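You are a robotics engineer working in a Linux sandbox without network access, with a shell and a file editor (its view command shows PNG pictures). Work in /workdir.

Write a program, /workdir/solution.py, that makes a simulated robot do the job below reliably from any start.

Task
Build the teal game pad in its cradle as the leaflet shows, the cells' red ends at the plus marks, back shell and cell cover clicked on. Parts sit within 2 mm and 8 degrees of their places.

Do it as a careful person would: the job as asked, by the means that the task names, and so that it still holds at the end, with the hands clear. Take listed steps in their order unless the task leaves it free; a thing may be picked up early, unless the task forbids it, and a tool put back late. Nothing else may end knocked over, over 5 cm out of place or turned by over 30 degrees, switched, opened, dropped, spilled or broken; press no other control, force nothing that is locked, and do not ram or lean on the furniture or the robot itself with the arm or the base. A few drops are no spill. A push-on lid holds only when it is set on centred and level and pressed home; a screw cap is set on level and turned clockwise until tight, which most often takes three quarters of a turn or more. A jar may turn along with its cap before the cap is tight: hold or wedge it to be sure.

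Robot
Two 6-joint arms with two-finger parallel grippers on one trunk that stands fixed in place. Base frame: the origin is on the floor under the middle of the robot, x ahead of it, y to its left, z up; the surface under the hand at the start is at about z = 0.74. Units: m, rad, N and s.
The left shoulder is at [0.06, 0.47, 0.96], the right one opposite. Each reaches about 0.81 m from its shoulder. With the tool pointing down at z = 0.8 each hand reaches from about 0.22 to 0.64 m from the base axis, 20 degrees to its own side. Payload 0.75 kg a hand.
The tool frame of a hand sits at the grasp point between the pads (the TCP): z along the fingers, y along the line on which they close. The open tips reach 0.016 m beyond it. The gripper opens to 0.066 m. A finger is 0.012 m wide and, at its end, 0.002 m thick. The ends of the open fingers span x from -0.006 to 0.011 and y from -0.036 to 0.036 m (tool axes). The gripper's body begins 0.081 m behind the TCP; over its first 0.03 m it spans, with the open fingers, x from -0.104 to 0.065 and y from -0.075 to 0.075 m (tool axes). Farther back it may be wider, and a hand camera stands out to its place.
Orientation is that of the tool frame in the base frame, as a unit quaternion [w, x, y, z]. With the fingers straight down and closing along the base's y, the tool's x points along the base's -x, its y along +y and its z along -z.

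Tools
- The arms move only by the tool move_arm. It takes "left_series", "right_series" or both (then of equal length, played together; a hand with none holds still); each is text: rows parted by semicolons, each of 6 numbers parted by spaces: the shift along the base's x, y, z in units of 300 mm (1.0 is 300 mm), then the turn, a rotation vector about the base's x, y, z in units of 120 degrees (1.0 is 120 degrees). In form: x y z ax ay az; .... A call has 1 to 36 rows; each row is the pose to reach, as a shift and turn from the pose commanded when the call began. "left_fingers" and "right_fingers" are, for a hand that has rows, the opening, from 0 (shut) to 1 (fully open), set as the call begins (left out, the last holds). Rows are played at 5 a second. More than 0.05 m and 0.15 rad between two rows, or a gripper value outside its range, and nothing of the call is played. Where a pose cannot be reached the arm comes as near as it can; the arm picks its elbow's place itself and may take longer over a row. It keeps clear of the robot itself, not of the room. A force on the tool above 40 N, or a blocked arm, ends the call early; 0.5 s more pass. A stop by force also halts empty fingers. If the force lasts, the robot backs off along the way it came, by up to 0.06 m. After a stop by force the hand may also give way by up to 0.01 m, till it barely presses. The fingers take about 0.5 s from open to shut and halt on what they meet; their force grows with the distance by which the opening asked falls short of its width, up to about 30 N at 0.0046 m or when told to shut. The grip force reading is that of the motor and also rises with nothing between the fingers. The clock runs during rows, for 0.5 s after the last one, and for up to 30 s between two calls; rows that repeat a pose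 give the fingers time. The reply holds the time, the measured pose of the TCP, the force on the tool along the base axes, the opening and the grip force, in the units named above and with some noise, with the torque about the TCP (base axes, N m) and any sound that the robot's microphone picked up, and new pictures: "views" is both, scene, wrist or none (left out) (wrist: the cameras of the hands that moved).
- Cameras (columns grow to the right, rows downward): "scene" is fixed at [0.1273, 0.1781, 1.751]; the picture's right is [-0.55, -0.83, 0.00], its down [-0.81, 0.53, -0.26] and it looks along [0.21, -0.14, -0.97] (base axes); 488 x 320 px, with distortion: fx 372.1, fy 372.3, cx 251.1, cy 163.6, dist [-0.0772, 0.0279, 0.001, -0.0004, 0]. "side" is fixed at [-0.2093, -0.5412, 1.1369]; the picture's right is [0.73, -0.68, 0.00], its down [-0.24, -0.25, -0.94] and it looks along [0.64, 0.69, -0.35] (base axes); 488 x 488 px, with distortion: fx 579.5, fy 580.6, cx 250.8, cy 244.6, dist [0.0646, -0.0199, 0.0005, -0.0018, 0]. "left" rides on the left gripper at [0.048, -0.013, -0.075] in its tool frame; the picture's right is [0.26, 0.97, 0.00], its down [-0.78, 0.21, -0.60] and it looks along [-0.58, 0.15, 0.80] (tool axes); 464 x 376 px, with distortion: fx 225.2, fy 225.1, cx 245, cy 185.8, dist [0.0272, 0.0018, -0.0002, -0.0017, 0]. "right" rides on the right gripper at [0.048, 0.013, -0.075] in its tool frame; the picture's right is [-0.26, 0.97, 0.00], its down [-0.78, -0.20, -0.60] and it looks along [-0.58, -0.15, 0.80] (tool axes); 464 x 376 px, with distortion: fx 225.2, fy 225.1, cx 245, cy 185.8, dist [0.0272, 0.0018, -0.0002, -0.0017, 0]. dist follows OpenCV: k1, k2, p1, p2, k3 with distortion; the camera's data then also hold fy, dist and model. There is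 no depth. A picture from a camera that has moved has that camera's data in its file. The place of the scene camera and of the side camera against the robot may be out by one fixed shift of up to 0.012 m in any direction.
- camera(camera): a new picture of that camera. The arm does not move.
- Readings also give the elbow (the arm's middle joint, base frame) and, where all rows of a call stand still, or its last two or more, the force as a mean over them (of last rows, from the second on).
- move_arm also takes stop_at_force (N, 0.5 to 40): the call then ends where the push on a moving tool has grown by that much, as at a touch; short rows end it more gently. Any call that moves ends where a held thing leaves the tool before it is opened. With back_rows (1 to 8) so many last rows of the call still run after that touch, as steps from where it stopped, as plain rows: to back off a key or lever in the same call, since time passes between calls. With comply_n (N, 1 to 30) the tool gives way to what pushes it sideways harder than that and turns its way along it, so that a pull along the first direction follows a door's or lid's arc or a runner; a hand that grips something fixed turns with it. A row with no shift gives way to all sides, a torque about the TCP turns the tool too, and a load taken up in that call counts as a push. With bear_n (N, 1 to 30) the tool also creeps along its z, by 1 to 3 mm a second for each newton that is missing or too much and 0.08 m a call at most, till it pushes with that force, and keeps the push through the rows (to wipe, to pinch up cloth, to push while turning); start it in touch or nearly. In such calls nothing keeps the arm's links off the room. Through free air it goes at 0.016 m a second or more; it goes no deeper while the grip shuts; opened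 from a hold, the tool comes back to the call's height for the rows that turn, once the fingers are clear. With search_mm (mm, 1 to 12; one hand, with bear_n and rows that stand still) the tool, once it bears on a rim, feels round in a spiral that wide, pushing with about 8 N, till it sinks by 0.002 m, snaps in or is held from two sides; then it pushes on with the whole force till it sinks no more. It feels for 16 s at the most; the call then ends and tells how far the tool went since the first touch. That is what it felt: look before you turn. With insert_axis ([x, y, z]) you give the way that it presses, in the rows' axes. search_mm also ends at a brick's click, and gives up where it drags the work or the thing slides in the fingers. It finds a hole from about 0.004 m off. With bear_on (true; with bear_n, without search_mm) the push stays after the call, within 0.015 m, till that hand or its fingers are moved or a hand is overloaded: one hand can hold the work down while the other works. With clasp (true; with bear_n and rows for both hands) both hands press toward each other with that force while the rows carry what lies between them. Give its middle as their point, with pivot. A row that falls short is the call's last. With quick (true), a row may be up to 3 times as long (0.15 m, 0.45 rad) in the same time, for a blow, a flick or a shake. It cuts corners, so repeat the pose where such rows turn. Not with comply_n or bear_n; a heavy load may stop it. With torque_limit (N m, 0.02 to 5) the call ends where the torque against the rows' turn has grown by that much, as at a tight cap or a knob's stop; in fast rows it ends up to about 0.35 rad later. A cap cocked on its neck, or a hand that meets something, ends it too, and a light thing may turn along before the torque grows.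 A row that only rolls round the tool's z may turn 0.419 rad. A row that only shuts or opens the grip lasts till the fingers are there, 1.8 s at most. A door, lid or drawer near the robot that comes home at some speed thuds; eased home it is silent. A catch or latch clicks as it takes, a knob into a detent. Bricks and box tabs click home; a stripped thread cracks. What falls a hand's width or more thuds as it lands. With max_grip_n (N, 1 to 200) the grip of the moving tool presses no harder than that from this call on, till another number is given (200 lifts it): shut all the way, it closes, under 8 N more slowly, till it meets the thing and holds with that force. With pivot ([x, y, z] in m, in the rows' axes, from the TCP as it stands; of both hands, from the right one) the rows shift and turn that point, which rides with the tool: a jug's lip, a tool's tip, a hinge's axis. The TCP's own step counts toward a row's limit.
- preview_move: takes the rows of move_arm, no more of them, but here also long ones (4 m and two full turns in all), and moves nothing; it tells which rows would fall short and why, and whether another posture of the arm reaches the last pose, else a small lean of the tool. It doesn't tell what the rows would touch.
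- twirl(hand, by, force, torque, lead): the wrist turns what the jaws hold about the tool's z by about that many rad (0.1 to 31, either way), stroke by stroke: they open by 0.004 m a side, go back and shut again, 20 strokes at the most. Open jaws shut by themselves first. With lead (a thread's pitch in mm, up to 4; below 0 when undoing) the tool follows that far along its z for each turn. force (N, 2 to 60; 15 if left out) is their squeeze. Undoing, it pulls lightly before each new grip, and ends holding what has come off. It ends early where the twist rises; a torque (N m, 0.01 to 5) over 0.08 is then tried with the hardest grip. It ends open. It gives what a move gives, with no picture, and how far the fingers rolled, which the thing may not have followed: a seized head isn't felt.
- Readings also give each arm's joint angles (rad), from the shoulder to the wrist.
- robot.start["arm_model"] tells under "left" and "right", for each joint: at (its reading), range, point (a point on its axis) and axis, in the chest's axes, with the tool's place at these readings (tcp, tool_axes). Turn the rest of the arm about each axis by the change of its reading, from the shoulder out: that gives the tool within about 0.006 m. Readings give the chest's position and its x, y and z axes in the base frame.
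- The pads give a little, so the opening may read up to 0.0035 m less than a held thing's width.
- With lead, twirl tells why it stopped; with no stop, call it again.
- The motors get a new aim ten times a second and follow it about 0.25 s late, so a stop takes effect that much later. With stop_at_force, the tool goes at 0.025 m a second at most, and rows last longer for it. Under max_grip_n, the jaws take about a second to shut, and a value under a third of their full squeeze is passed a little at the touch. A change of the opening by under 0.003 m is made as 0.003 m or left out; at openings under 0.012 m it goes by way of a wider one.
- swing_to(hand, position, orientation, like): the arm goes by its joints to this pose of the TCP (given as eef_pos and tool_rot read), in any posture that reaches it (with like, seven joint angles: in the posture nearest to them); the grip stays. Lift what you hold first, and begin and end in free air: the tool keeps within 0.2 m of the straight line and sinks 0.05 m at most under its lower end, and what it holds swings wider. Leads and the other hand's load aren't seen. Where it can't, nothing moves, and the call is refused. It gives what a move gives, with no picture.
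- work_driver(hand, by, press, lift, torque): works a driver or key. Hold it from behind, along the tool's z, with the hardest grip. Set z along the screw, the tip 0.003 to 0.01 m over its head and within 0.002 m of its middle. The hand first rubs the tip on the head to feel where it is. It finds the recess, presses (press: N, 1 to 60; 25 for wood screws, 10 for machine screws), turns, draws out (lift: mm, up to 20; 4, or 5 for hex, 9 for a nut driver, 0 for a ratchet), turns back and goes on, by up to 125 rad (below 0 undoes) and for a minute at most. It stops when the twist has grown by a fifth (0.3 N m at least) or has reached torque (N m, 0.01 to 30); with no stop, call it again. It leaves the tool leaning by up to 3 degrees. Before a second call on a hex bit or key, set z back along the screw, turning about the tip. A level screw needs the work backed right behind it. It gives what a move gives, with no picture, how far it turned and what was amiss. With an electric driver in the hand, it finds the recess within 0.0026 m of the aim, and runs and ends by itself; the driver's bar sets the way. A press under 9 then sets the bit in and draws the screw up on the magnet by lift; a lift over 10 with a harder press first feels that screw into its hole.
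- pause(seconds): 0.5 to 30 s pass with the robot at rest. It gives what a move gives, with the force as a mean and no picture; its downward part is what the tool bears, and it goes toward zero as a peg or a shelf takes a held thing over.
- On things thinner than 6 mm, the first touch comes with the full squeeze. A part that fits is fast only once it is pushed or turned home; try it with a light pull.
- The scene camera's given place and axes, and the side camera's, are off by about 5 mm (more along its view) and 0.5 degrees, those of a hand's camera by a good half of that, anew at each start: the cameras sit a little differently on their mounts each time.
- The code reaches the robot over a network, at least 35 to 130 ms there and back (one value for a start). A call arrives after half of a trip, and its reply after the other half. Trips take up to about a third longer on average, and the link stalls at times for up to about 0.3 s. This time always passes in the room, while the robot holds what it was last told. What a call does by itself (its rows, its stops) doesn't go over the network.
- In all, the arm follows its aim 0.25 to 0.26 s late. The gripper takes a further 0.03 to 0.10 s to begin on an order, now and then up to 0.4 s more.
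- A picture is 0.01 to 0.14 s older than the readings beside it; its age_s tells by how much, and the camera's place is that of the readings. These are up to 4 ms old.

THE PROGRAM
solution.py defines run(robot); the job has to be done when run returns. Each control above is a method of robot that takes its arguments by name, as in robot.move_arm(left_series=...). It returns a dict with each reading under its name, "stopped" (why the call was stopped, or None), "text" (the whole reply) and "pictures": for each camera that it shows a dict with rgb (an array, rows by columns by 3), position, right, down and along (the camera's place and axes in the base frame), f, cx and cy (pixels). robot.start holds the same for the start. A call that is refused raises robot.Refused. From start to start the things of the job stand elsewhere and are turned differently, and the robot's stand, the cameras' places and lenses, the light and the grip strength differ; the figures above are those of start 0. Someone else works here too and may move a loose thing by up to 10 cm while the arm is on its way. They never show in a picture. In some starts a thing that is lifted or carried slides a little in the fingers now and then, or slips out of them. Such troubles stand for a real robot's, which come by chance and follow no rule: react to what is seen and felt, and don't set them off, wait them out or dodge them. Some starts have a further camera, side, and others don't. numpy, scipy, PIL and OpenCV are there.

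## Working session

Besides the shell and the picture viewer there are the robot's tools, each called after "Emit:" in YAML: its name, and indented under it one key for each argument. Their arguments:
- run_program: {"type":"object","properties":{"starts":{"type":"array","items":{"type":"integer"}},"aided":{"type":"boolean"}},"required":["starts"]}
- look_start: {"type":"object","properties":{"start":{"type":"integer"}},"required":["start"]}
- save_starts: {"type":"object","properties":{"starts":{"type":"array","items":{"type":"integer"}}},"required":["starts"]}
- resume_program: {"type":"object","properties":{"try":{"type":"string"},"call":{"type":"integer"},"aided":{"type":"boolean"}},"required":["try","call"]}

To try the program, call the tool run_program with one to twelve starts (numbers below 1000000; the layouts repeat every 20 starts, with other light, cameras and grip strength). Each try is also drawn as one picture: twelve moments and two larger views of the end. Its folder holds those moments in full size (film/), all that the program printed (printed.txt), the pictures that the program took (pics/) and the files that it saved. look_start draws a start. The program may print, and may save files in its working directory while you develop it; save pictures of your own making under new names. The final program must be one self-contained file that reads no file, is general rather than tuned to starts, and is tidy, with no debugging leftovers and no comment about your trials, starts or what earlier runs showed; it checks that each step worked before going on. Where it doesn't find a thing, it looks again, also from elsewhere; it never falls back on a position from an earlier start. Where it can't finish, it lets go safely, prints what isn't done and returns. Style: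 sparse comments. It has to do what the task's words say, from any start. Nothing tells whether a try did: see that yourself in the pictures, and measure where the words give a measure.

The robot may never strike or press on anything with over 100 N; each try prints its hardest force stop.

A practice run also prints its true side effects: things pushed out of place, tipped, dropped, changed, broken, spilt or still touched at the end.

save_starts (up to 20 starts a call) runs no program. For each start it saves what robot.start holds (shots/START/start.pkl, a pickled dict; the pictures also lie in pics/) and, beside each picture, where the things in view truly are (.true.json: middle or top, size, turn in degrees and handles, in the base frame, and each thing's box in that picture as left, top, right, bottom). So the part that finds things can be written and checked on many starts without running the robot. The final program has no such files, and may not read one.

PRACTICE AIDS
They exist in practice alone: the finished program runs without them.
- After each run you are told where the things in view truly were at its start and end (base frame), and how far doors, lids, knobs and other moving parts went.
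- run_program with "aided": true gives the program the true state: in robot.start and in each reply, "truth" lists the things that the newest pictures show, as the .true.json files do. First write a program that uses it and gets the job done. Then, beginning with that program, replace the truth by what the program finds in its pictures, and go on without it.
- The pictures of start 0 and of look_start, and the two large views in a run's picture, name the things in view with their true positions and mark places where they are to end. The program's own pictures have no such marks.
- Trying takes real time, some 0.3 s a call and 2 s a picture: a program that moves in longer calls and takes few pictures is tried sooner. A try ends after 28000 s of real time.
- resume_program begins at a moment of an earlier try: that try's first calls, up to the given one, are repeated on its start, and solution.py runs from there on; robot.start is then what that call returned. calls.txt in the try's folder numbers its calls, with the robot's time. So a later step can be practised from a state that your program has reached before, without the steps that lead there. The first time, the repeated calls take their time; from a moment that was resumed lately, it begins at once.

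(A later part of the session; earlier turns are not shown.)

```bash
cd /workdir; cat src/g_planning.py; cat dev/x1.py
```

```text
# ---------------------------------------------------------------- planning

class Relief:
    """The heights of the known things round a spot, a cell to the millimetre."""
    HALF = 230
    MARGINS = ((0, 0.2, 12), (1, 0.5, 2.5), (2, 0.8, 1.2), (3, 1.1, 0.6), (5, 1.4, 0.3))

    def __init__(self, things, spot):
        self.origin = spot[:2] - self.HALF
        self.heights = np.full((2 * self.HALF,) * 2, TABLE, np.float32)
        for thing in things:
            points = carry(thing.pose, thing.kind.shape.skin[0])
            np.maximum.at(self.heights, self.cells(points), points[:, 2].astype(np.float32))
        self.widened = {}

    def cells(self, points):
        at = np.clip(points[..., :2] - self.origin, 0, 2 * self.HALF - 1).astype(int)
        return at[..., 0], at[..., 1]

    def above(self, points, radius):
        """How far the points lie above the highest thing within the radius."""
        if radius not in self.widened:
            form = cv2.MORPH_ELLIPSE if radius < 8 else cv2.MORPH_RECT
            self.widened[radius] = cv2.dilate(self.heights, cv2.getStructuringElement(form, (2 * radius + 1,) * 2))
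        return points[..., 2] - self.widened[radius][self.cells(points)]

    def crowding(self, tools, widths, stroke):
        """A cost for each tool pose that grows as the hand comes near things."""
        cost = np.zeros(len(tools))
        for width in np.unique(widths):
            same = widths == width
            hand = np.vstack([on_fingers(FINGER_SKIN, min(gap, FULL_GAP)).reshape(-1, 3) for gap in (width, width + stroke)])
            points = carry_all(tools[same], hand)
            for radius, margin, price in self.MARGINS:
                cost[same] += price * np.clip(margin - self.above(points, radius).min(1), 0, 3 if radius == 0 else 1)
        room = self.above(carry_all(tools, BODY), 16).min(1)
        return cost + np.where(room < 6, np.inf, 6 * np.exp(-np.maximum(room, 0) / 10))


def strain(arm, tools):
    """A cost for each tool pose that grows toward the limits of the arm."""
    q = arm.joints_for(tools)
    spare = np.minimum(q - LOWEST, HIGHEST - q)
    cost = (np.array([2, 2, 4, 2, 3, 4]) * np.exp(-np.maximum(spare, 0) / (0.1, 0.04, 0.12, 0.2, 0.12, 0.12))).sum(-1)
    hand = carry_all(tools, np.vstack([BODY[::3], TIP]))
    near_trunk = np.linalg.norm(hand[..., :2] - arm.shoulder[:2], axis=-1).min(1) < 165
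    return np.where((spare < (0.05, 0.01, 0.02, 0.1, 0.05, 0.1)).any(-1) | near_trunk, np.inf, cost)


def grasp_costs(arm, kind, T, relief, stroke):
    """For each grasp of the part at T its least cost among the part's symmetries, and the tool's pose for that."""
    grasps, widths, _ = kind.grasps
    tools = T @ kind.symmetries[:, None] @ grasps
    cost = np.full(tools.shape[:2], np.inf)
    lean = np.degrees(np.arccos(np.clip(-tools[..., 2, 2], -1, 1)))
    k = np.nonzero(lean < 56)
    if len(k[0]):
        sight = np.degrees(np.arccos(-tools[k][:, 2, :3] @ unit(TIP - arm.mount[:3, 3])))
        tilt = np.degrees(np.arcsin(np.clip(tools[k][:, 2, 1], -1, 1)))
        cost[k] = (lean[k] / 28) ** 2 + (np.maximum(sight - 22, 0) / 22) ** 2 + (tilt / 15) ** 2
        cost[k] += np.maximum(strain(arm, tools[k]), strain(arm, lifted(tools[k], 65)))
    k = np.nonzero(cost < 25)
    if len(k[0]):
        cost[k] += relief.crowding(tools[k], widths[k[1]], stroke)
    cost[cost >= 25] = np.inf
    best = cost.argmin(0), np.arange(len(grasps))
    return cost[best], tools[best]


@dataclass
class Transfer:
    """One grasp that takes a thing from where it lies to a goal."""
    cost: float
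    arm: Arm
    thing: Thing
    width: float
    pick: np.ndarray
    put: np.ndarray
    goal: np.ndarray
    grasp: np.ndarray


PICK_STROKE, RELEASE_STROKE = 11.0, 3.5


def best_transfer(arms, things, thing, goal):
    others = [other for other in things if other is not thing]
    here, there = Relief(others, thing.middle), Relief(others, goal[:3, 3])
    grasps, widths, costs = thing.kind.grasps
    options = []
    for arm in arms:
        first, picks = grasp_costs(arm, thing.kind, thing.pose, here, PICK_STROKE)
        second, puts = grasp_costs(arm, thing.kind, goal, there, RELEASE_STROKE)
        total = costs + first + 1.5 * second
        k = total.argmin()
        options.append(Transfer(total[k], arm, thing, widths[k], picks[k], puts[k], goal, grasps[k]))
    return min(options, key=lambda option: option.cost)


SHELL={0:(.432,.14),1:(.475,.002),2:(.49,.063),3:(.486,-.038),4:(.479,.012),5:(.481,.003),6:(.365,-.008),7:(.489,-.012),8:(.425,-.046),9:(.423,.096),10:(.535,.052),11:(.419,.054),12:(.477,.017),13:(.523,.066),14:(.519,.06),15:(.424,.09),16:(.49,.07),17:(.442,.104),18:(.487,.009),19:(.478,-.052)}
def truth_things(truth):
    out=[]
    for t in truth:
        n=t['name'];c=np.array(t['centre'])*1000
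        k=next((KEYS[c_] for c_ in KEYS if c_ in n and 'round' in n),None) or next((v for w,v in dict(menu=MENU,cross=CROSS,motor=MOTOR,shoulder=SHOULDER,square=SQUARE,narrow=NARROW,cell=CELL,board=BOARD).items() if w in n),None)
        if k is None: continue
        T=turned(Z,t['yaw'],c)@turned(Y,90) if k is CELL else turned(Z,t['yaw'],c)@pose(-k.shape.middle)
        out.append(Thing(k,T))
    return out

def home(arm): return aimed((270,-330*arm.sign,960))

class B:
    def sight(self,picture,thing,prior,radius=0.,spreads=(3,2,1.5,1,.8,.8),why=''):
        others=[(o.kind.shape,o.pose) for o in self.things if o is not thing and o.kind is not CRADLE and np.linalg.norm(o.middle-thing.middle)<o.kind.shape.radius+thing.kind.shape.radius+20]
        T=sweep(picture,thing.kind.shape,thing.pose,radius,others)[1] if radius else thing.pose
        g=fit(picture,thing.kind.shape,T,prior,spreads,others,thing.pose);shown(g,thing,why)
        return g
    def setup(self,robot,s):
        self.arms=arms=[Arm(robot,k) for k in('left','right')]
        for a in arms: a.swing(a.joints_for(home(a)))
        S=turned(Z,-90,np.r_[np.array(SHELL[s%20])*1000,754.3]);S0=S;seen=[];V=[]
        def find(p,first):
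            nonlocal S
            p.pose=p.arm.tool_at(p.q)@p.arm.mount
            n=sum(g.picture.arm is p.arm for g in seen)
            m,T=max((sweep(p,FRONT.shape,lifted(S,dz)@turned(Z,a),35 if n<2 else 12) for a in((-6,-3,0,3,6) if n<3 else(0,)) for dz in((-10,0,10) if n<1 else(0,))),key=lambda a:a[0])
            g=fit(p,FRONT.shape,T,doubt(30,30,10,10),(6,4,3,2,1.5,1,.8,.8));trace('shell',p.arm.side,m,g.support,g.count)
            if g.support>.45 and g.count>150:
                seen.append(g);S,=calibrate(arms,[(S0,doubt(30,1,.1,2),seen)])
        for a in arms:
            y=-a.sign;P=[]
            for x,yy,lean in ((270,330,-15),(420,330,-10),(520,250,10),(480,60,0),(380,90,-10),(270,90,-15)):
                a.travel(aimed((x,y*yy,925),0,lean),look=True);P.append(a.picture)
            a.mount=measure_mount(P,a.nominal_mount);V+=P
            for p in P: mask_fingers(p,a.mount,66)
            c=S[:3,3];radial=np.degrees(np.arctan2(*(c-a.shoulder)[1::-1]))
            for roll,lean,side,dist in ((50,10,0,210),(165,10,15,180),(100,0,-20,150),(-20,-15,-15,140),(-85,0,20,170),(-160,20,0,150)):
                for extra in range(0,40,3):
                    R=spin(Z*np.radians(radial))@spin(-Y*np.radians(lean+extra))@spin(X*np.radians(side))@spin(Z*np.radians(roll))@DOWN
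                    T=pose(c-R@(unit([-.36,.1*y,.93])*dist+a.mount[:3,3]),R)
                    if strain(a,T[None])[0]<2.5: break
                else: continue
                T=lifted(T,max(0,-a.headroom(T)))
                a.travel(T,look=True);find(a.picture,0);V.append(a.picture)
            a.travel(home(a))
        trace('calib',S[:3,3],heading(S),[a.errors*1000 for a in arms])
        self.front=Thing(FRONT,S,True);self.things=[self.front,Thing(CRADLE,S,True)]+truth_things(robot.start['truth'])
        for p in V: p.pose=p.arm.tool_at(p.q)@p.arm.mount
        E=turned(Z,-90,S[:3,3]*(1,1,0)+(125,0,741.5))
        m,T=max((sweep(p,BACK.shape,E@turned(Z,a),80) for p in (V[3],V[4],V[-9],V[-8]) for a in range(-20,21,5)),key=lambda a:a[0]);trace('back',m,T[:3,3],heading(T))
        self.things.append(Thing(BACK,T))
    def move_assembly(self,base,T):
        D=T@inverse(base.pose)
        for o in self.things:
            if o.step: o.pose=D@o.pose
    def watch_load(self,arm,loose=1.):
        thing=arm.load;thing.pose=arm.tool@arm.hold;A=both(arm.tool[:3,:3])
        g=self.sight(arm.picture,thing,A@np.diag(np.r_[loose,.5,loose,np.radians([.6,1.5*loose,.6])]**-2.)@A.T,why='held')
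        trace('  held',g.support,g.count,A.T@difference(g.pose,thing.pose)*[1,1,1,57,57,57])
        if g.support>.35: thing.pose=g.pose;arm.hold=inverse(arm.tool)@g.pose
    def pick(self,plan):
        arm,thing=plan.arm,plan.thing;thing.pose=plan.pick@inverse(plan.grasp);k=thing.kind
        prior=doubt(8,1.5,10 if k is BOARD else .7,.1 if k.turns==ROUND and k is not CELL else 8)
        top=carry(thing.pose,k.shape.corners)[:,2].max()-carry(plan.pick,TIP)[2]
        arm.travel(lifted(plan.pick,top+28),opening=plan.width+PICK_STROKE+3,look=True,max_grip_n=k.squeeze)
        for h,rad in((top+7,10),(0,2),(None,0)):
            g=self.sight(arm.picture,thing,prior,rad,why='pick');trace('  see',g.support,g.count,difference(g.pose,thing.pose)*[1,1,1,57,57,57])
            if g.support>.35 and g.count>25: thing.pose=g.pose
            elif rad>5: return False
            if h is not None: arm.go(lifted(thing.pose@plan.grasp,h),look=True,opening=plan.width+PICK_STROKE)
        for _ in range(2):
            miss=both(arm.tool[:3,:3]).T@difference(thing.pose@plan.grasp,arm.tool);trace('  miss',miss*[1,1,1,57,57,57])
            if (abs(miss[:3])<(1.5,1.5,1)).all(): break
            arm.go(thing.pose@plan.grasp,1,look=True)
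        arm.stay(6,opening=0);trace('  gap',arm.gap,plan.width,arm.reply[arm.side+'_grasp_force'])
        miss=both(arm.tool[:3,:3]).T@difference(thing.pose@plan.grasp,arm.tool)
        arm.hold=nudged(inverse(plan.grasp),miss*[1,0,1,0,1,0]);arm.load=thing
        arm.go(lifted(arm.tool,25),8,look=True);self.watch_load(arm)
        if arm.gap<plan.width-4.5: arm.load=None;return False
        return True
    def place(self,plan,step):
        arm,thing=plan.arm,plan.thing
        base=next((o for o in self.things if o.step and o.kind is {CELL:BOARD,COVER:BACK}.get(step.kind,FRONT)),self.front)
        seat=inverse(self.front.pose)@plan.put@inverse(plan.grasp)
        goal=lambda:self.front.pose@seat
        tool=lambda h:lifted(goal()@inverse(arm.hold),h)
        def look(rad=0):
            self.watch_load(arm,.5)
            g=self.sight(arm.picture,base,doubt(3,2,.3,1),rad,why='base');trace('  base',g.support,g.count,difference(g.pose,base.pose)*[1,1,1,57,57,57])
            if g.support>.35: self.move_assembly(base,g.pose)
            e=both(self.front.pose[:3,:3]).T@difference(thing.pose,goal());trace('  ERR',e*[1,1,1,57,57,57],arm.force);return e
        arm.travel(tool(step.stroke+22),look=True);look(5)
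        if arm.gap<plan.width-4.5: arm.load=None;trace('LOST');return False
        arm.go(tool(step.stroke+8),4,look=True);look()
        for tries in range(5):
            if tries: arm.go(tool(step.stroke+4),3,free=False)
            arm.go(tool(step.stroke+1.5),1.5,look=True);e=look()
            for _ in range(2):
                if np.hypot(*e[:2])<.6: break
                arm.go(tool(step.stroke+1.5),.5,look=True);e=look()
            if tries<4:
                arm.go(tool(-1.5),1.,free=False,look=True,rest=2);e=look()
                trace('PUSH',step.kind.name,tries,e[:3])
                if e[2]>1.5 and tries==0:
                    arm.go(tool(-5),1.5,free=False,look=True,rest=2);e=look();trace('PUSH more',e[:3])
            else:
                arm.stay(3,bear_n=4,search_mm=3,insert_axis=[0,0,-1],look=True);arm.lose_aim();e=look();trace('SEARCH',e[:3],arm.reply['text'][:300])
            if e[2]<1.5: break
        arm.stay(4,opening=arm.gap+RELEASE_STROKE+2);arm.load=None
        arm.go(lifted(arm.tool,30),5,look=True,free=False);thing.step=step
        g=self.sight(arm.picture,base,doubt(3,2,.3,1),why='base')
        if g.support>.35: self.move_assembly(base,g.pose)
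        g=self.sight(arm.picture,thing,doubt(2,2,3,.1 if thing.kind.turns==ROUND else 5),2,why='check');thing.pose=g.pose
        trace('DONE',step.kind.name,g.support,both(self.front.pose[:3,:3]).T@difference(thing.pose,goal())*[1,1,1,57,57,57]);return True

def run(robot):
    s=int(os.getcwd().split('start')[-1].split('_')[0]);robot=Recorder(robot);b=B();b.setup(robot,s);last=None
    for step in STEPS[:14]:
        c=[t for t in b.things if t.kind is step.kind and t.step is None]
        if not c: continue
        plan=min((best_transfer(b.arms,b.things,t,b.front.pose@step.seat) for t in c),key=lambda o:o.cost)
        trace('STEP',step.kind.name,plan.arm.side,plan.cost,angle(plan.put[:3,2],-Z))
        if plan.cost>14: continue
        if last and last is not plan.arm: last.travel(home(last))
        last=plan.arm
        if b.pick(plan): b.place(plan,step)
        else: trace('PICK FAILED');plan.arm.stay(3,opening=40)
    last.travel(home(last));print('real',round(time.time()-_T0),'sim',last.reply['clock'])
```

```bash
cd /workdir; cat dev/rec.py dev/eng.py dev/logs.py dev/show.py dev/cal9.py dev/t33.py; cat dev/e5.py; ls runs shots 2>/dev/null | head -80
```

```text
import os, pickle, time
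_T0 = time.time()
_CALLS = [0]
def trace(*a):
    with open('trace.txt', 'a') as f:
        with np.printoptions(precision=2, suppress=True, linewidth=200):
            print(f'[{_CALLS[0]}]', *[round(float(x), 2) if isinstance(x, (float, np.floating)) else x for x in a], file=f)
def dump(**k):
    with open('log.pkl', 'ab') as f: pickle.dump(dict(call=_CALLS[0], **k), f)
def record(arm, path, free):
    dump(what='follow', side=arm.side, path=np.array(path), free=free, q=arm.q, aim=arm.aim, drift=arm.drift.copy(), seen=arm.picture is not None, errors=arm.errors.copy(), force=arm.force)
def slim(r):
    r = {k: v for k, v in r.items() if k not in ('text',)}
    if r.get('pictures'): r['pictures'] = {n: {k: v for k, v in p.items() if k != 'rgb'} for n, p in r['pictures'].items()}
    return r
class Recorder:
    def __init__(self, robot):
        self.robot, self.start, self.Refused = robot, robot.start, robot.Refused
        dump(what='start', reply=slim(robot.start))
    def __getattr__(self, name):
        def call(**k):
            r = getattr(self.robot, name)(**k); _CALLS[0] += 1
            dump(what='call', name=name, args=k, reply=slim(r))
            extra = {k: v for k, v in r.items() if 'sound' in k or 'heard' in k or 'search' in k or 'felt' in k}
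            if extra: trace(extra)
            return r
        return call
def shown(sighting, thing, why=''):
    dump(what='sight', side=sighting.picture.arm.side, kind=thing.kind.name, camera=sighting.camera, pose=sighting.pose, support=sighting.support, count=sighting.count, why=why, mount=sighting.picture.arm.mount, gap=sighting.picture.gap)
import sys,glob,pickle,json,time
for _f in sorted(glob.glob('/workdir/src/*.py')):
    exec(compile(open(_f).read(),_f,'exec'))
def trace(*a): pass
def record(*a): pass
def shown(*a): pass
np.set_printoptions(precision=2,suppress=True,linewidth=200)
def getviews(run):
    out=[]
    for l in pickle.load(open(f'/workdir/runs/{run}/log.pkl','rb')):
        if l['tag']=='view':
            p=Picture(l['r']['pictures'][l['side']]);p.side=l['side'];p.r=l['r'];p.cmd=l['cmd'];p.run=run;p.gap=l['r'][l['side']+'_finger_gap']*1000;out.append(p)
    return out
def loadpic(path):
    c=json.load(open(path.replace('.png','.json')));c['rgb']=cv2.imread(path)[:,:,::-1].copy();return Picture(c)
def draw(p,items,s=3,box=None,gam=0.7,col=(0,0,255),rot=True):
    im=(255*(p.rgb[:,:,::-1]/255.)**gam).astype(np.uint8)
    x0,y0,x1,y1=[int(v) for v in box] if box is not None else (0,0,*p.size)
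    M=np.array([[s,0,-s*x0+(s-1)/2],[0,s,-s*y0+(s-1)/2]],float)
    im=cv2.warpAffine(im,M,(int((x1-x0)*s),int((y1-y0)*s)),flags=cv2.INTER_CUBIC)
    for it in items:
        if isinstance(it,tuple):
            sh,T=it[:2];k=visible_edges(p,sh,T,it[2] if len(it)>2 else ());uv=p.project(carry(T,sh.points[k]))
        else: uv=it
        for u in uv@M[:,:2].T+M[:,2]:
            if 0<=u[0]<im.shape[1]-1 and 0<=u[1]<im.shape[0]-1: im[int(u[1]):int(u[1])+2,int(u[0]):int(u[0])+2]=col
    return im[::-1,::-1].copy() if rot else im
def tile(ims,cols,out='/workdir/tmp/a.png'):
    H=max(i.shape[0] for i in ims);W=max(i.shape[1] for i in ims)
    ims=[cv2.copyMakeBorder(i,0,H-i.shape[0],0,W-i.shape[1],0) for i in ims]
    while len(ims)%cols: ims.append(ims[0]*0)
    cv2.imwrite(out,np.vstack([np.hstack(ims[i:i+cols]) for i in range(0,len(ims),cols)]))
def label(im,t): cv2.putText(im,str(t),(3,14),0,0.5,(0,255,255),1);return im
def darkmask(p):
    s=cv2.GaussianBlur(p.rgb.astype(np.float32),(0,0),1.2);mx=s.max(2);mn=s.min(2)
    m=((mx<np.percentile(mx,90)*0.5)&(mx-mn<0.3*mx+4)).astype(np.uint8)
    m=cv2.morphologyEx(m,cv2.MORPH_OPEN,np.ones((7,7)));p.masked=cv2.dilate(m,np.ones((7,7)))
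def simplefit(p,sh,T,spreads=(5,3,2,1.3,1,0.8),others=(),sig=(30,30,30,.2,.2,.2)):
    T0=T;I=np.diag(1/np.array(sig,float)**2)
    for sp in spreads:
        k=visible_edges(p,sh,T,others)
        if len(k)<8: return T,0,0
        for it in range(3):
            r,w,J=edge_equations(p,T,sh.points[k],sh.tangents[k],sp)
            d=np.zeros(6);e=difference(T0,T)
            for _ in range(3):
                W=w/(1+((r-J@d)/(0.6*sp))**2)**2
                d=np.linalg.solve(J.T@(J*W[:,None])+I,J.T@(W*r)+I@e)
            T=nudged(T,d)
    return T,float((w*(abs(r)<0.7)).mean()),len(k)
_Shape=Shape
_memo={'rec':None,'play':None}
def _along(self,a,b):
    if _memo['play'] is not None: n=next(_memo['play'])
    else:
        n=max(1,round(np.linalg.norm(b-a)/self.spacing))
        if _memo['rec'] is not None: _memo['rec'].append(n)
    return a+(b-a)*((np.arange(n)+0.5)/n)[:,None]
Shape._along=_along
def parjac(mk,par,free):
    _memo['rec']=[];sh=mk(par);cnt=_memo['rec'];_memo['rec']=None;D=[]
    for f in free:
        for e in (0.004,-0.004):
            try:
                q=dict(par);q[f]+=e;_memo['play']=iter(cnt);s2=mk(q);d=(s2.all_points-sh.all_points)[sh.kept]/e;break
            except (StopIteration,ValueError): pass
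            finally: _memo['play']=None
        D.append(d)
    return sh,np.stack(D,-1) if D else np.zeros(sh.points.shape+(0,))
def fitpar(mk,par,free,obs,spreads,verbose=True,sig=1.0):
    """obs: list of [picture,T,(prior mean T, info 6x6) or None, others]"""
    par=dict(par)
    for sp in spreads:
        sh,D=parjac(mk,par,free);n=len(free);H=np.eye(n)/sig**2*30;g=np.zeros(n);keep=[];scs=[]
        for o in obs:
            p,T=o[0],o[1];k=visible_edges(p,sh,T,o[3] if len(o)>3 else ());k=distinct_edges(p,sh,T,k) if len(k) else k
            if len(k)<10: keep.append(None);continue
            r,w,J=edge_equations(p,T,sh.points[k],sh.tangents[k],sp)
            Jp=np.einsum('ni,nik->nk',J[:,:3]@T[:3,:3],D[k]);W=w/(1+(r/(0.7*sp))**2)**2
            A=J.T@(J*W[:,None])+np.diag([.01]*3+[30]*3);b=J.T@(W*r)
            if len(o)>2 and o[2] is not None: A=A+o[2][1];b=b+o[2][1]@difference(o[2][0],T)
            B=J.T@(Jp*W[:,None]);Ai=np.linalg.inv(A)
            H+=Jp.T@(Jp*W[:,None])-B.T@Ai@B;g+=Jp.T@(W*r)-B.T@Ai@b;keep.append((Ai,b,B));scs.append((w*(abs(r)<.6)).mean())
        d=np.linalg.solve(H,g)
        for f,x in zip(free,d): par[f]=round(float(par[f]+x),3)
        for o,kp in zip(obs,keep):
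            if kp: o[1]=nudged(o[1],kp[0]@(kp[1]-kp[2]@d))
        if verbose: print(sp,round(np.mean(scs),3),round(abs(d).max(),2) if n else 0,end=' | ')
    print('\n',par);print('sd',{f:round(float(x),2) for f,x in zip(free,np.sqrt(np.diag(np.linalg.inv(H))))})
    return par
class _R: pass
def loadrun(run):
    L=pickle.load(open(f'/workdir/runs/{run}/log.pkl','rb'));r=_R();r.start=L[0]['r']
    arms={k:Arm(r,k) for k in ('left','right')};out=[]
    for l in L:
        p=arms[l['side']].note(l['r'])
        if p is not None: p.tag=l['tag'];p.l=l;p.side=l['side'];p.run=run;out.append(p)
    return arms,out
def ticks(im,s,box,step=20):
    for x in range(int(box[0])//step*step,int(box[2]),step):
        X_=int((x-box[0])*s+(s-1)/2);cv2.line(im,(X_,0),(X_,6),(0,255,255));cv2.putText(im,str(x),(X_-10,18),0,.35,(0,255,255))
    for y in range(int(box[1])//step*step,int(box[3]),step):
        Y_=int((y-box[1])*s+(s-1)/2);cv2.line(im,(0,Y_),(6,Y_),(0,255,255));cv2.putText(im,str(y),(8,Y_+4),0,.35,(0,255,255))
    return im
exec(open('/workdir/dev/eng.py').read())
def readlog(run):
    out=[]
    with open(f'/workdir/runs/{run}/log.pkl','rb') as f:
        while True:
            try: out.append(pickle.load(f))
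            except EOFError: break
    return out
def dummy_arm(side):
    a=Arm.__new__(Arm);a.side=side;a.sign=-1 if side=='left' else 1;a.shoulder=np.array([60.0, -470.0 * a.sign, 960.0]);a.errors=np.zeros(6)
    along = unit([-0.577, -0.1528 * a.sign, 0.8024]);right = unit(np.cross(along, Z))
    a.nominal_mount = pose((48.2, 12.7 * a.sign, -74.7), np.c_[right, np.cross(along, right), along]);a.mount=a.nominal_mount
    return a
def logpic(run,call,side,L=None,mount=None,camera=None,gap=None):
    c=[l for l in L if l['what']=='call' and l['call']==call][0]
    s=dict(c['reply']['pictures'][side]);n=sum(1 for l in L if l['what']=='call' and l['call']<=call and side in (l['reply'].get('pictures') or {}))
    files=sorted(glob.glob(f'/workdir/runs/{run}/pics/*_{side}.png'),key=lambda f:int(f.split('/')[-1].split('_')[0]))
    if not files[0].split('/')[-1].startswith('000'): n-=1
    s['rgb']=cv2.imread(files[n])[:,:,::-1].copy()
    p=Picture(s);p.gap=1000*c['reply'][side+'_finger_gap']
    if camera is not None: p.pose=camera
    if mount is not None: mask_fingers(p,mount,p.gap)
    return p
exec(open('/workdir/dev/logs.py').read())
K={k.name:k for k in [*KEYS.values(),MENU,CROSS,MOTOR,SHOULDER,SQUARE,NARROW,BOARD,CELL,BACK,COVER,FRONT]}
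def show(run,cs,s=3,half=(70,60),cols=4,full=False,plain=False):
    L=readlog(run);ims=[]
    for c in cs:
        S=[l for l in L if l['what']=='sight' and l['call']==c]
        call=[l for l in L if l['what']=='call' and l['call']==c][0]
        side=S[0]['side'] if S else next(iter(call['reply']['pictures']))
        mount=S[0]['mount'] if S else [l for l in L if l['what']=='sight' and l['side']==side][0]['mount']
        p=logpic(run,c,side,L,mount,S[0]['camera'] if S else None)
        items=[(K[l['kind']].shape,inverse(p.pose)@l['pose']) for l in S]
        tip=p.project(carry(inverse(mount),TIP))
        f=np.vstack([np.linspace(a,b,8) for a,b in zip(finger_section(16.5),np.roll(finger_section(16.5),2,0))])
        items.append(p.project(carry(inverse(mount),on_fingers(f,p.gap).reshape(-1,3))))
        box=None if full else np.r_[tip-half,tip+half]-[0,15,0,15]
        ims.append(label(draw(p,[] if plain else items,s,box),f'{c} '+' '.join(f"{l['why']}:{l['support']:.2f}" for l in S)))
    tile(ims,cols)
if __name__=='__main__':
    a=sys.argv;o=eval('dict('+(a[3] if len(a)>3 else '')+')');show(a[1],eval(a[2]),**o)
exec(open('/workdir/dev/logs.py').read())
sys.path.insert(0,'/workdir/dev')
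from lib0 import SHELL
def truth_things(truth):
    out=[]
    for t in truth:
        n=t['name'];c=np.array(t['centre'])*1000
        k=next((KEYS[c_] for c_ in KEYS if c_ in n and 'round' in n),None) or next((v for w,v in dict(menu=MENU,cross=CROSS,motor=MOTOR,shoulder=SHOULDER,square=SQUARE,narrow=NARROW,cell=CELL,board=BOARD).items() if w in n),None)
        if k is None: continue
        T=turned(Z,t['yaw'],c)@turned(Y,90) if k is CELL else turned(Z,t['yaw'],c)@pose(-k.shape.middle)
        out.append(Thing(k,T))
    return out
def truth_of(s): return json.load(open(f'/workdir/shots/{s%20}/pics/000_scene.true.json'))['things']
RUNS9=(20,21,22,23,24,25,26,28,29,31)
def calibrated(s):
    arms,V=loadrun(f'009_start{s}');f=f'/workdir/tmp/cal9_{s}.pkl'
    import os
    if os.path.exists(f):
        S,c=pickle.load(open(f,'rb'))
        for k,a in arms.items(): a.mount,a.errors=c[k]
    else:
        OUT=pickle.load(open('/workdir/tmp/cal.pkl','rb'));ss=[]
        for k,a in arms.items(): a.mount=measure_mount([p for p in V if p.side==k and p.tag=='survey'],a.nominal_mount)
        for p in V: mask_fingers(p,p.arm.mount,p.gap);p.pose=p.arm.tool_at(p.q)@p.arm.mount
        for o in OUT[s]:
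            p=V[o['j']]
            if o['sc']>.5: ss.append(fit(p,FRONT.shape,p.pose@o['T'],doubt(30,30,10,10),(1.5,1,.8)))
        S,=calibrate(list(arms.values()),[(turned(Z,-90,np.r_[np.array(SHELL[s%20])*1000,754.6]),doubt(30,.5,.1,2),ss)])
        pickle.dump((S,{k:(a.mount,a.errors) for k,a in arms.items()}),open(f,'wb'))
    for p in V: mask_fingers(p,p.arm.mount,p.gap);p.pose=p.arm.tool_at(p.q)@p.arm.mount
    return arms,V,S
def ortho(V,box=(130,780,-520,520),z=742,s=1):
    xs,ys=np.arange(box[1],box[0],-1/s),np.arange(box[3],box[2],-1/s);G=np.stack([*np.meshgrid(xs,ys,indexing='ij'),np.full((len(xs),len(ys)),z)],-1)
    acc=np.zeros(G.shape);W=np.zeros(G.shape[:2])
    for p in V:
        uv=p.pixels(G);d=G-p.pose[:3,3];n=np.linalg.norm(d,axis=2);w=p.clear(uv)*(carry(inverse(p.pose),G)[...,2]>30)*(-d[...,2]/n**3*1e5)**4
        acc+=w[...,None]*sample(p.smooth,uv);W+=w
    return (acc/np.maximum(W,1e-12)[...,None])[...,::-1].astype(np.uint8)
if __name__=='__main__':
    ims=[]
    for s in RUNS9:
        arms,V,S=calibrated(s);print(s,S[:3,3],round(heading(S),1))
        if s in(20,23,26,28): ims.append(ortho(V,s=.9))
    tile(ims,2)
exec(open('/workdir/dev/cal9.py').read().split("if __name__")[0])
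ims=[]
for s in (21,28,29):
    arms,V,S=calibrated(s);th=truth_things(truth_of(s));c=[t for t in th if t.kind is SQUARE][1].middle+(30,0,-10)
    def q(p):
        G=c+np.random.uniform(-70,70,(100,3))*(1,1,0);return p.clear(p.pixels(G)).mean()**2/np.linalg.norm(p.pose[:3,3]-c)
    for p in sorted(V,key=q)[-2:]:
        u=p.pixels(c);ims.append(draw(p,[],2.5,np.r_[u-(115,90),u+(115,90)],gam=.9))
tile(ims,3)


SHELL={0:(.432,.14),1:(.475,.002),2:(.49,.063),3:(.486,-.038),4:(.479,.012),5:(.481,.003),6:(.365,-.008),7:(.489,-.012),8:(.425,-.046),9:(.423,.096),10:(.535,.052),11:(.419,.054),12:(.477,.017),13:(.523,.066),14:(.519,.06),15:(.424,.09),16:(.49,.07),17:(.442,.104),18:(.487,.009),19:(.478,-.052)}
def run(robot):
    import os,pickle,time
    t0=time.time()
    s=int(os.getcwd().split('start')[-1].split('_')[0]);log=[]
    arms=[Arm(robot,k) for k in ('left','right')]
    def ok(q): return (q>=LOWEST).all() and (q<=HIGHEST).all()
    def rec(a,tag,good=True):
        if not good: print('short',tag,[v for k,v in a.reply.items() if 'reach' in k],a.reply['stopped']);a.swing(a.q)
        log.append(dict(tag=tag,side=a.side,aim=a.aim,want=a.want,r={k:v for k,v in a.reply.items() if k!='text'}))
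    def go(a,T,tag,**kw):
        a.want=a.joints_for(T)
        if not ok(a.want): print('not ok',tag,a.want.round(2));return
        rec(a,tag,a.follow(a.arc(a.want),look=tag!='move',**kw))
    home=lambda a:aimed((270,-330*a.sign,960))
    for a in arms: a.swing(a.joints_for(home(a)))
    c=np.r_[np.array(SHELL[s%20])*1000,755]
    for a in arms:
        y=-a.sign
        for x,yy,lean in ((270,330,-15),(270,90,-15),(420,90,-10),(420,330,-10),(540,330,5),(520,130,10)):
            go(a,aimed((x,y*yy,925),0,lean),'survey')
        radial=np.degrees(np.arctan2(*(c-a.shoulder)[1::-1]))
        for roll,lean,side,dist in ((-160,20,0,150),(-85,0,20,170),(-20,-15,-15,140),(50,10,0,210),(100,0,-20,150),(165,10,15,180)):
            for extra in range(0,40,3):
                R=spin(Z*np.radians(radial))@spin(-Y*np.radians(lean+extra))@spin(X*np.radians(side))@spin(Z*np.radians(roll))@DOWN
                T=pose(c-R@(unit([-.36,.1*y,.93])*dist+a.mount[:3,3]),R)
                q=a.joints_for(T)
                if ok(q) and q[2]>.7: break
            T[2,3]=max(T[2,3],815)
            go(a,T,'shell')
        go(a,aimed((330,y*100,900),0,-20),'move')
        for gap in (66,44,24,8):
            rec(a,'finger',a.play_rows([a.aim]*3,opening=gap,look=True))
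        a.play_rows([a.aim],opening=66)
        if s%20 in (6,11,9,8) and a.side=='left':
            b={6:(484,-40,760),11:(535,-4,760)}.get(s%20,c+[125,0,5])
            for roll in (-165,-110,-55,0,55,110,165):
                for extra in range(0,40,3):
                    R=spin(Z*np.radians(radial))@spin(-Y*np.radians(extra))@spin(Z*np.radians(roll))@DOWN
                    T=pose(b-R@(unit([-.36,.1*y,.93])*165+a.mount[:3,3]),R)
                    q=a.joints_for(T)
                    if ok(q) and q[2]>.65: break
                T[2,3]=max(T[2,3],825)
                go(a,T,'back')
        go(a,home(a),'move')
    pickle.dump(log,open('log.pkl','wb'))
    print('real',round(time.time()-t0),'sim',a.reply['clock'])
runs:
002_start7
003_start0
004_start0
005_start0
006_start0
007_start10
007_start11
007_start6
007_start8
008_start0
008_start11
008_start6
008_start9
009_start20
009_start21
009_start22
009_start23
009_start24
009_start25
009_start26
009_start28
009_start29
009_start31
010_start20
010_start26
010_start28
010_start29
011_start0
011_start1
011_start2
011_start3
012_start6

shots:
0
1
10
11
12
13
14
15
16
17
18
19
2
3
4
5
6
7
8
9
```

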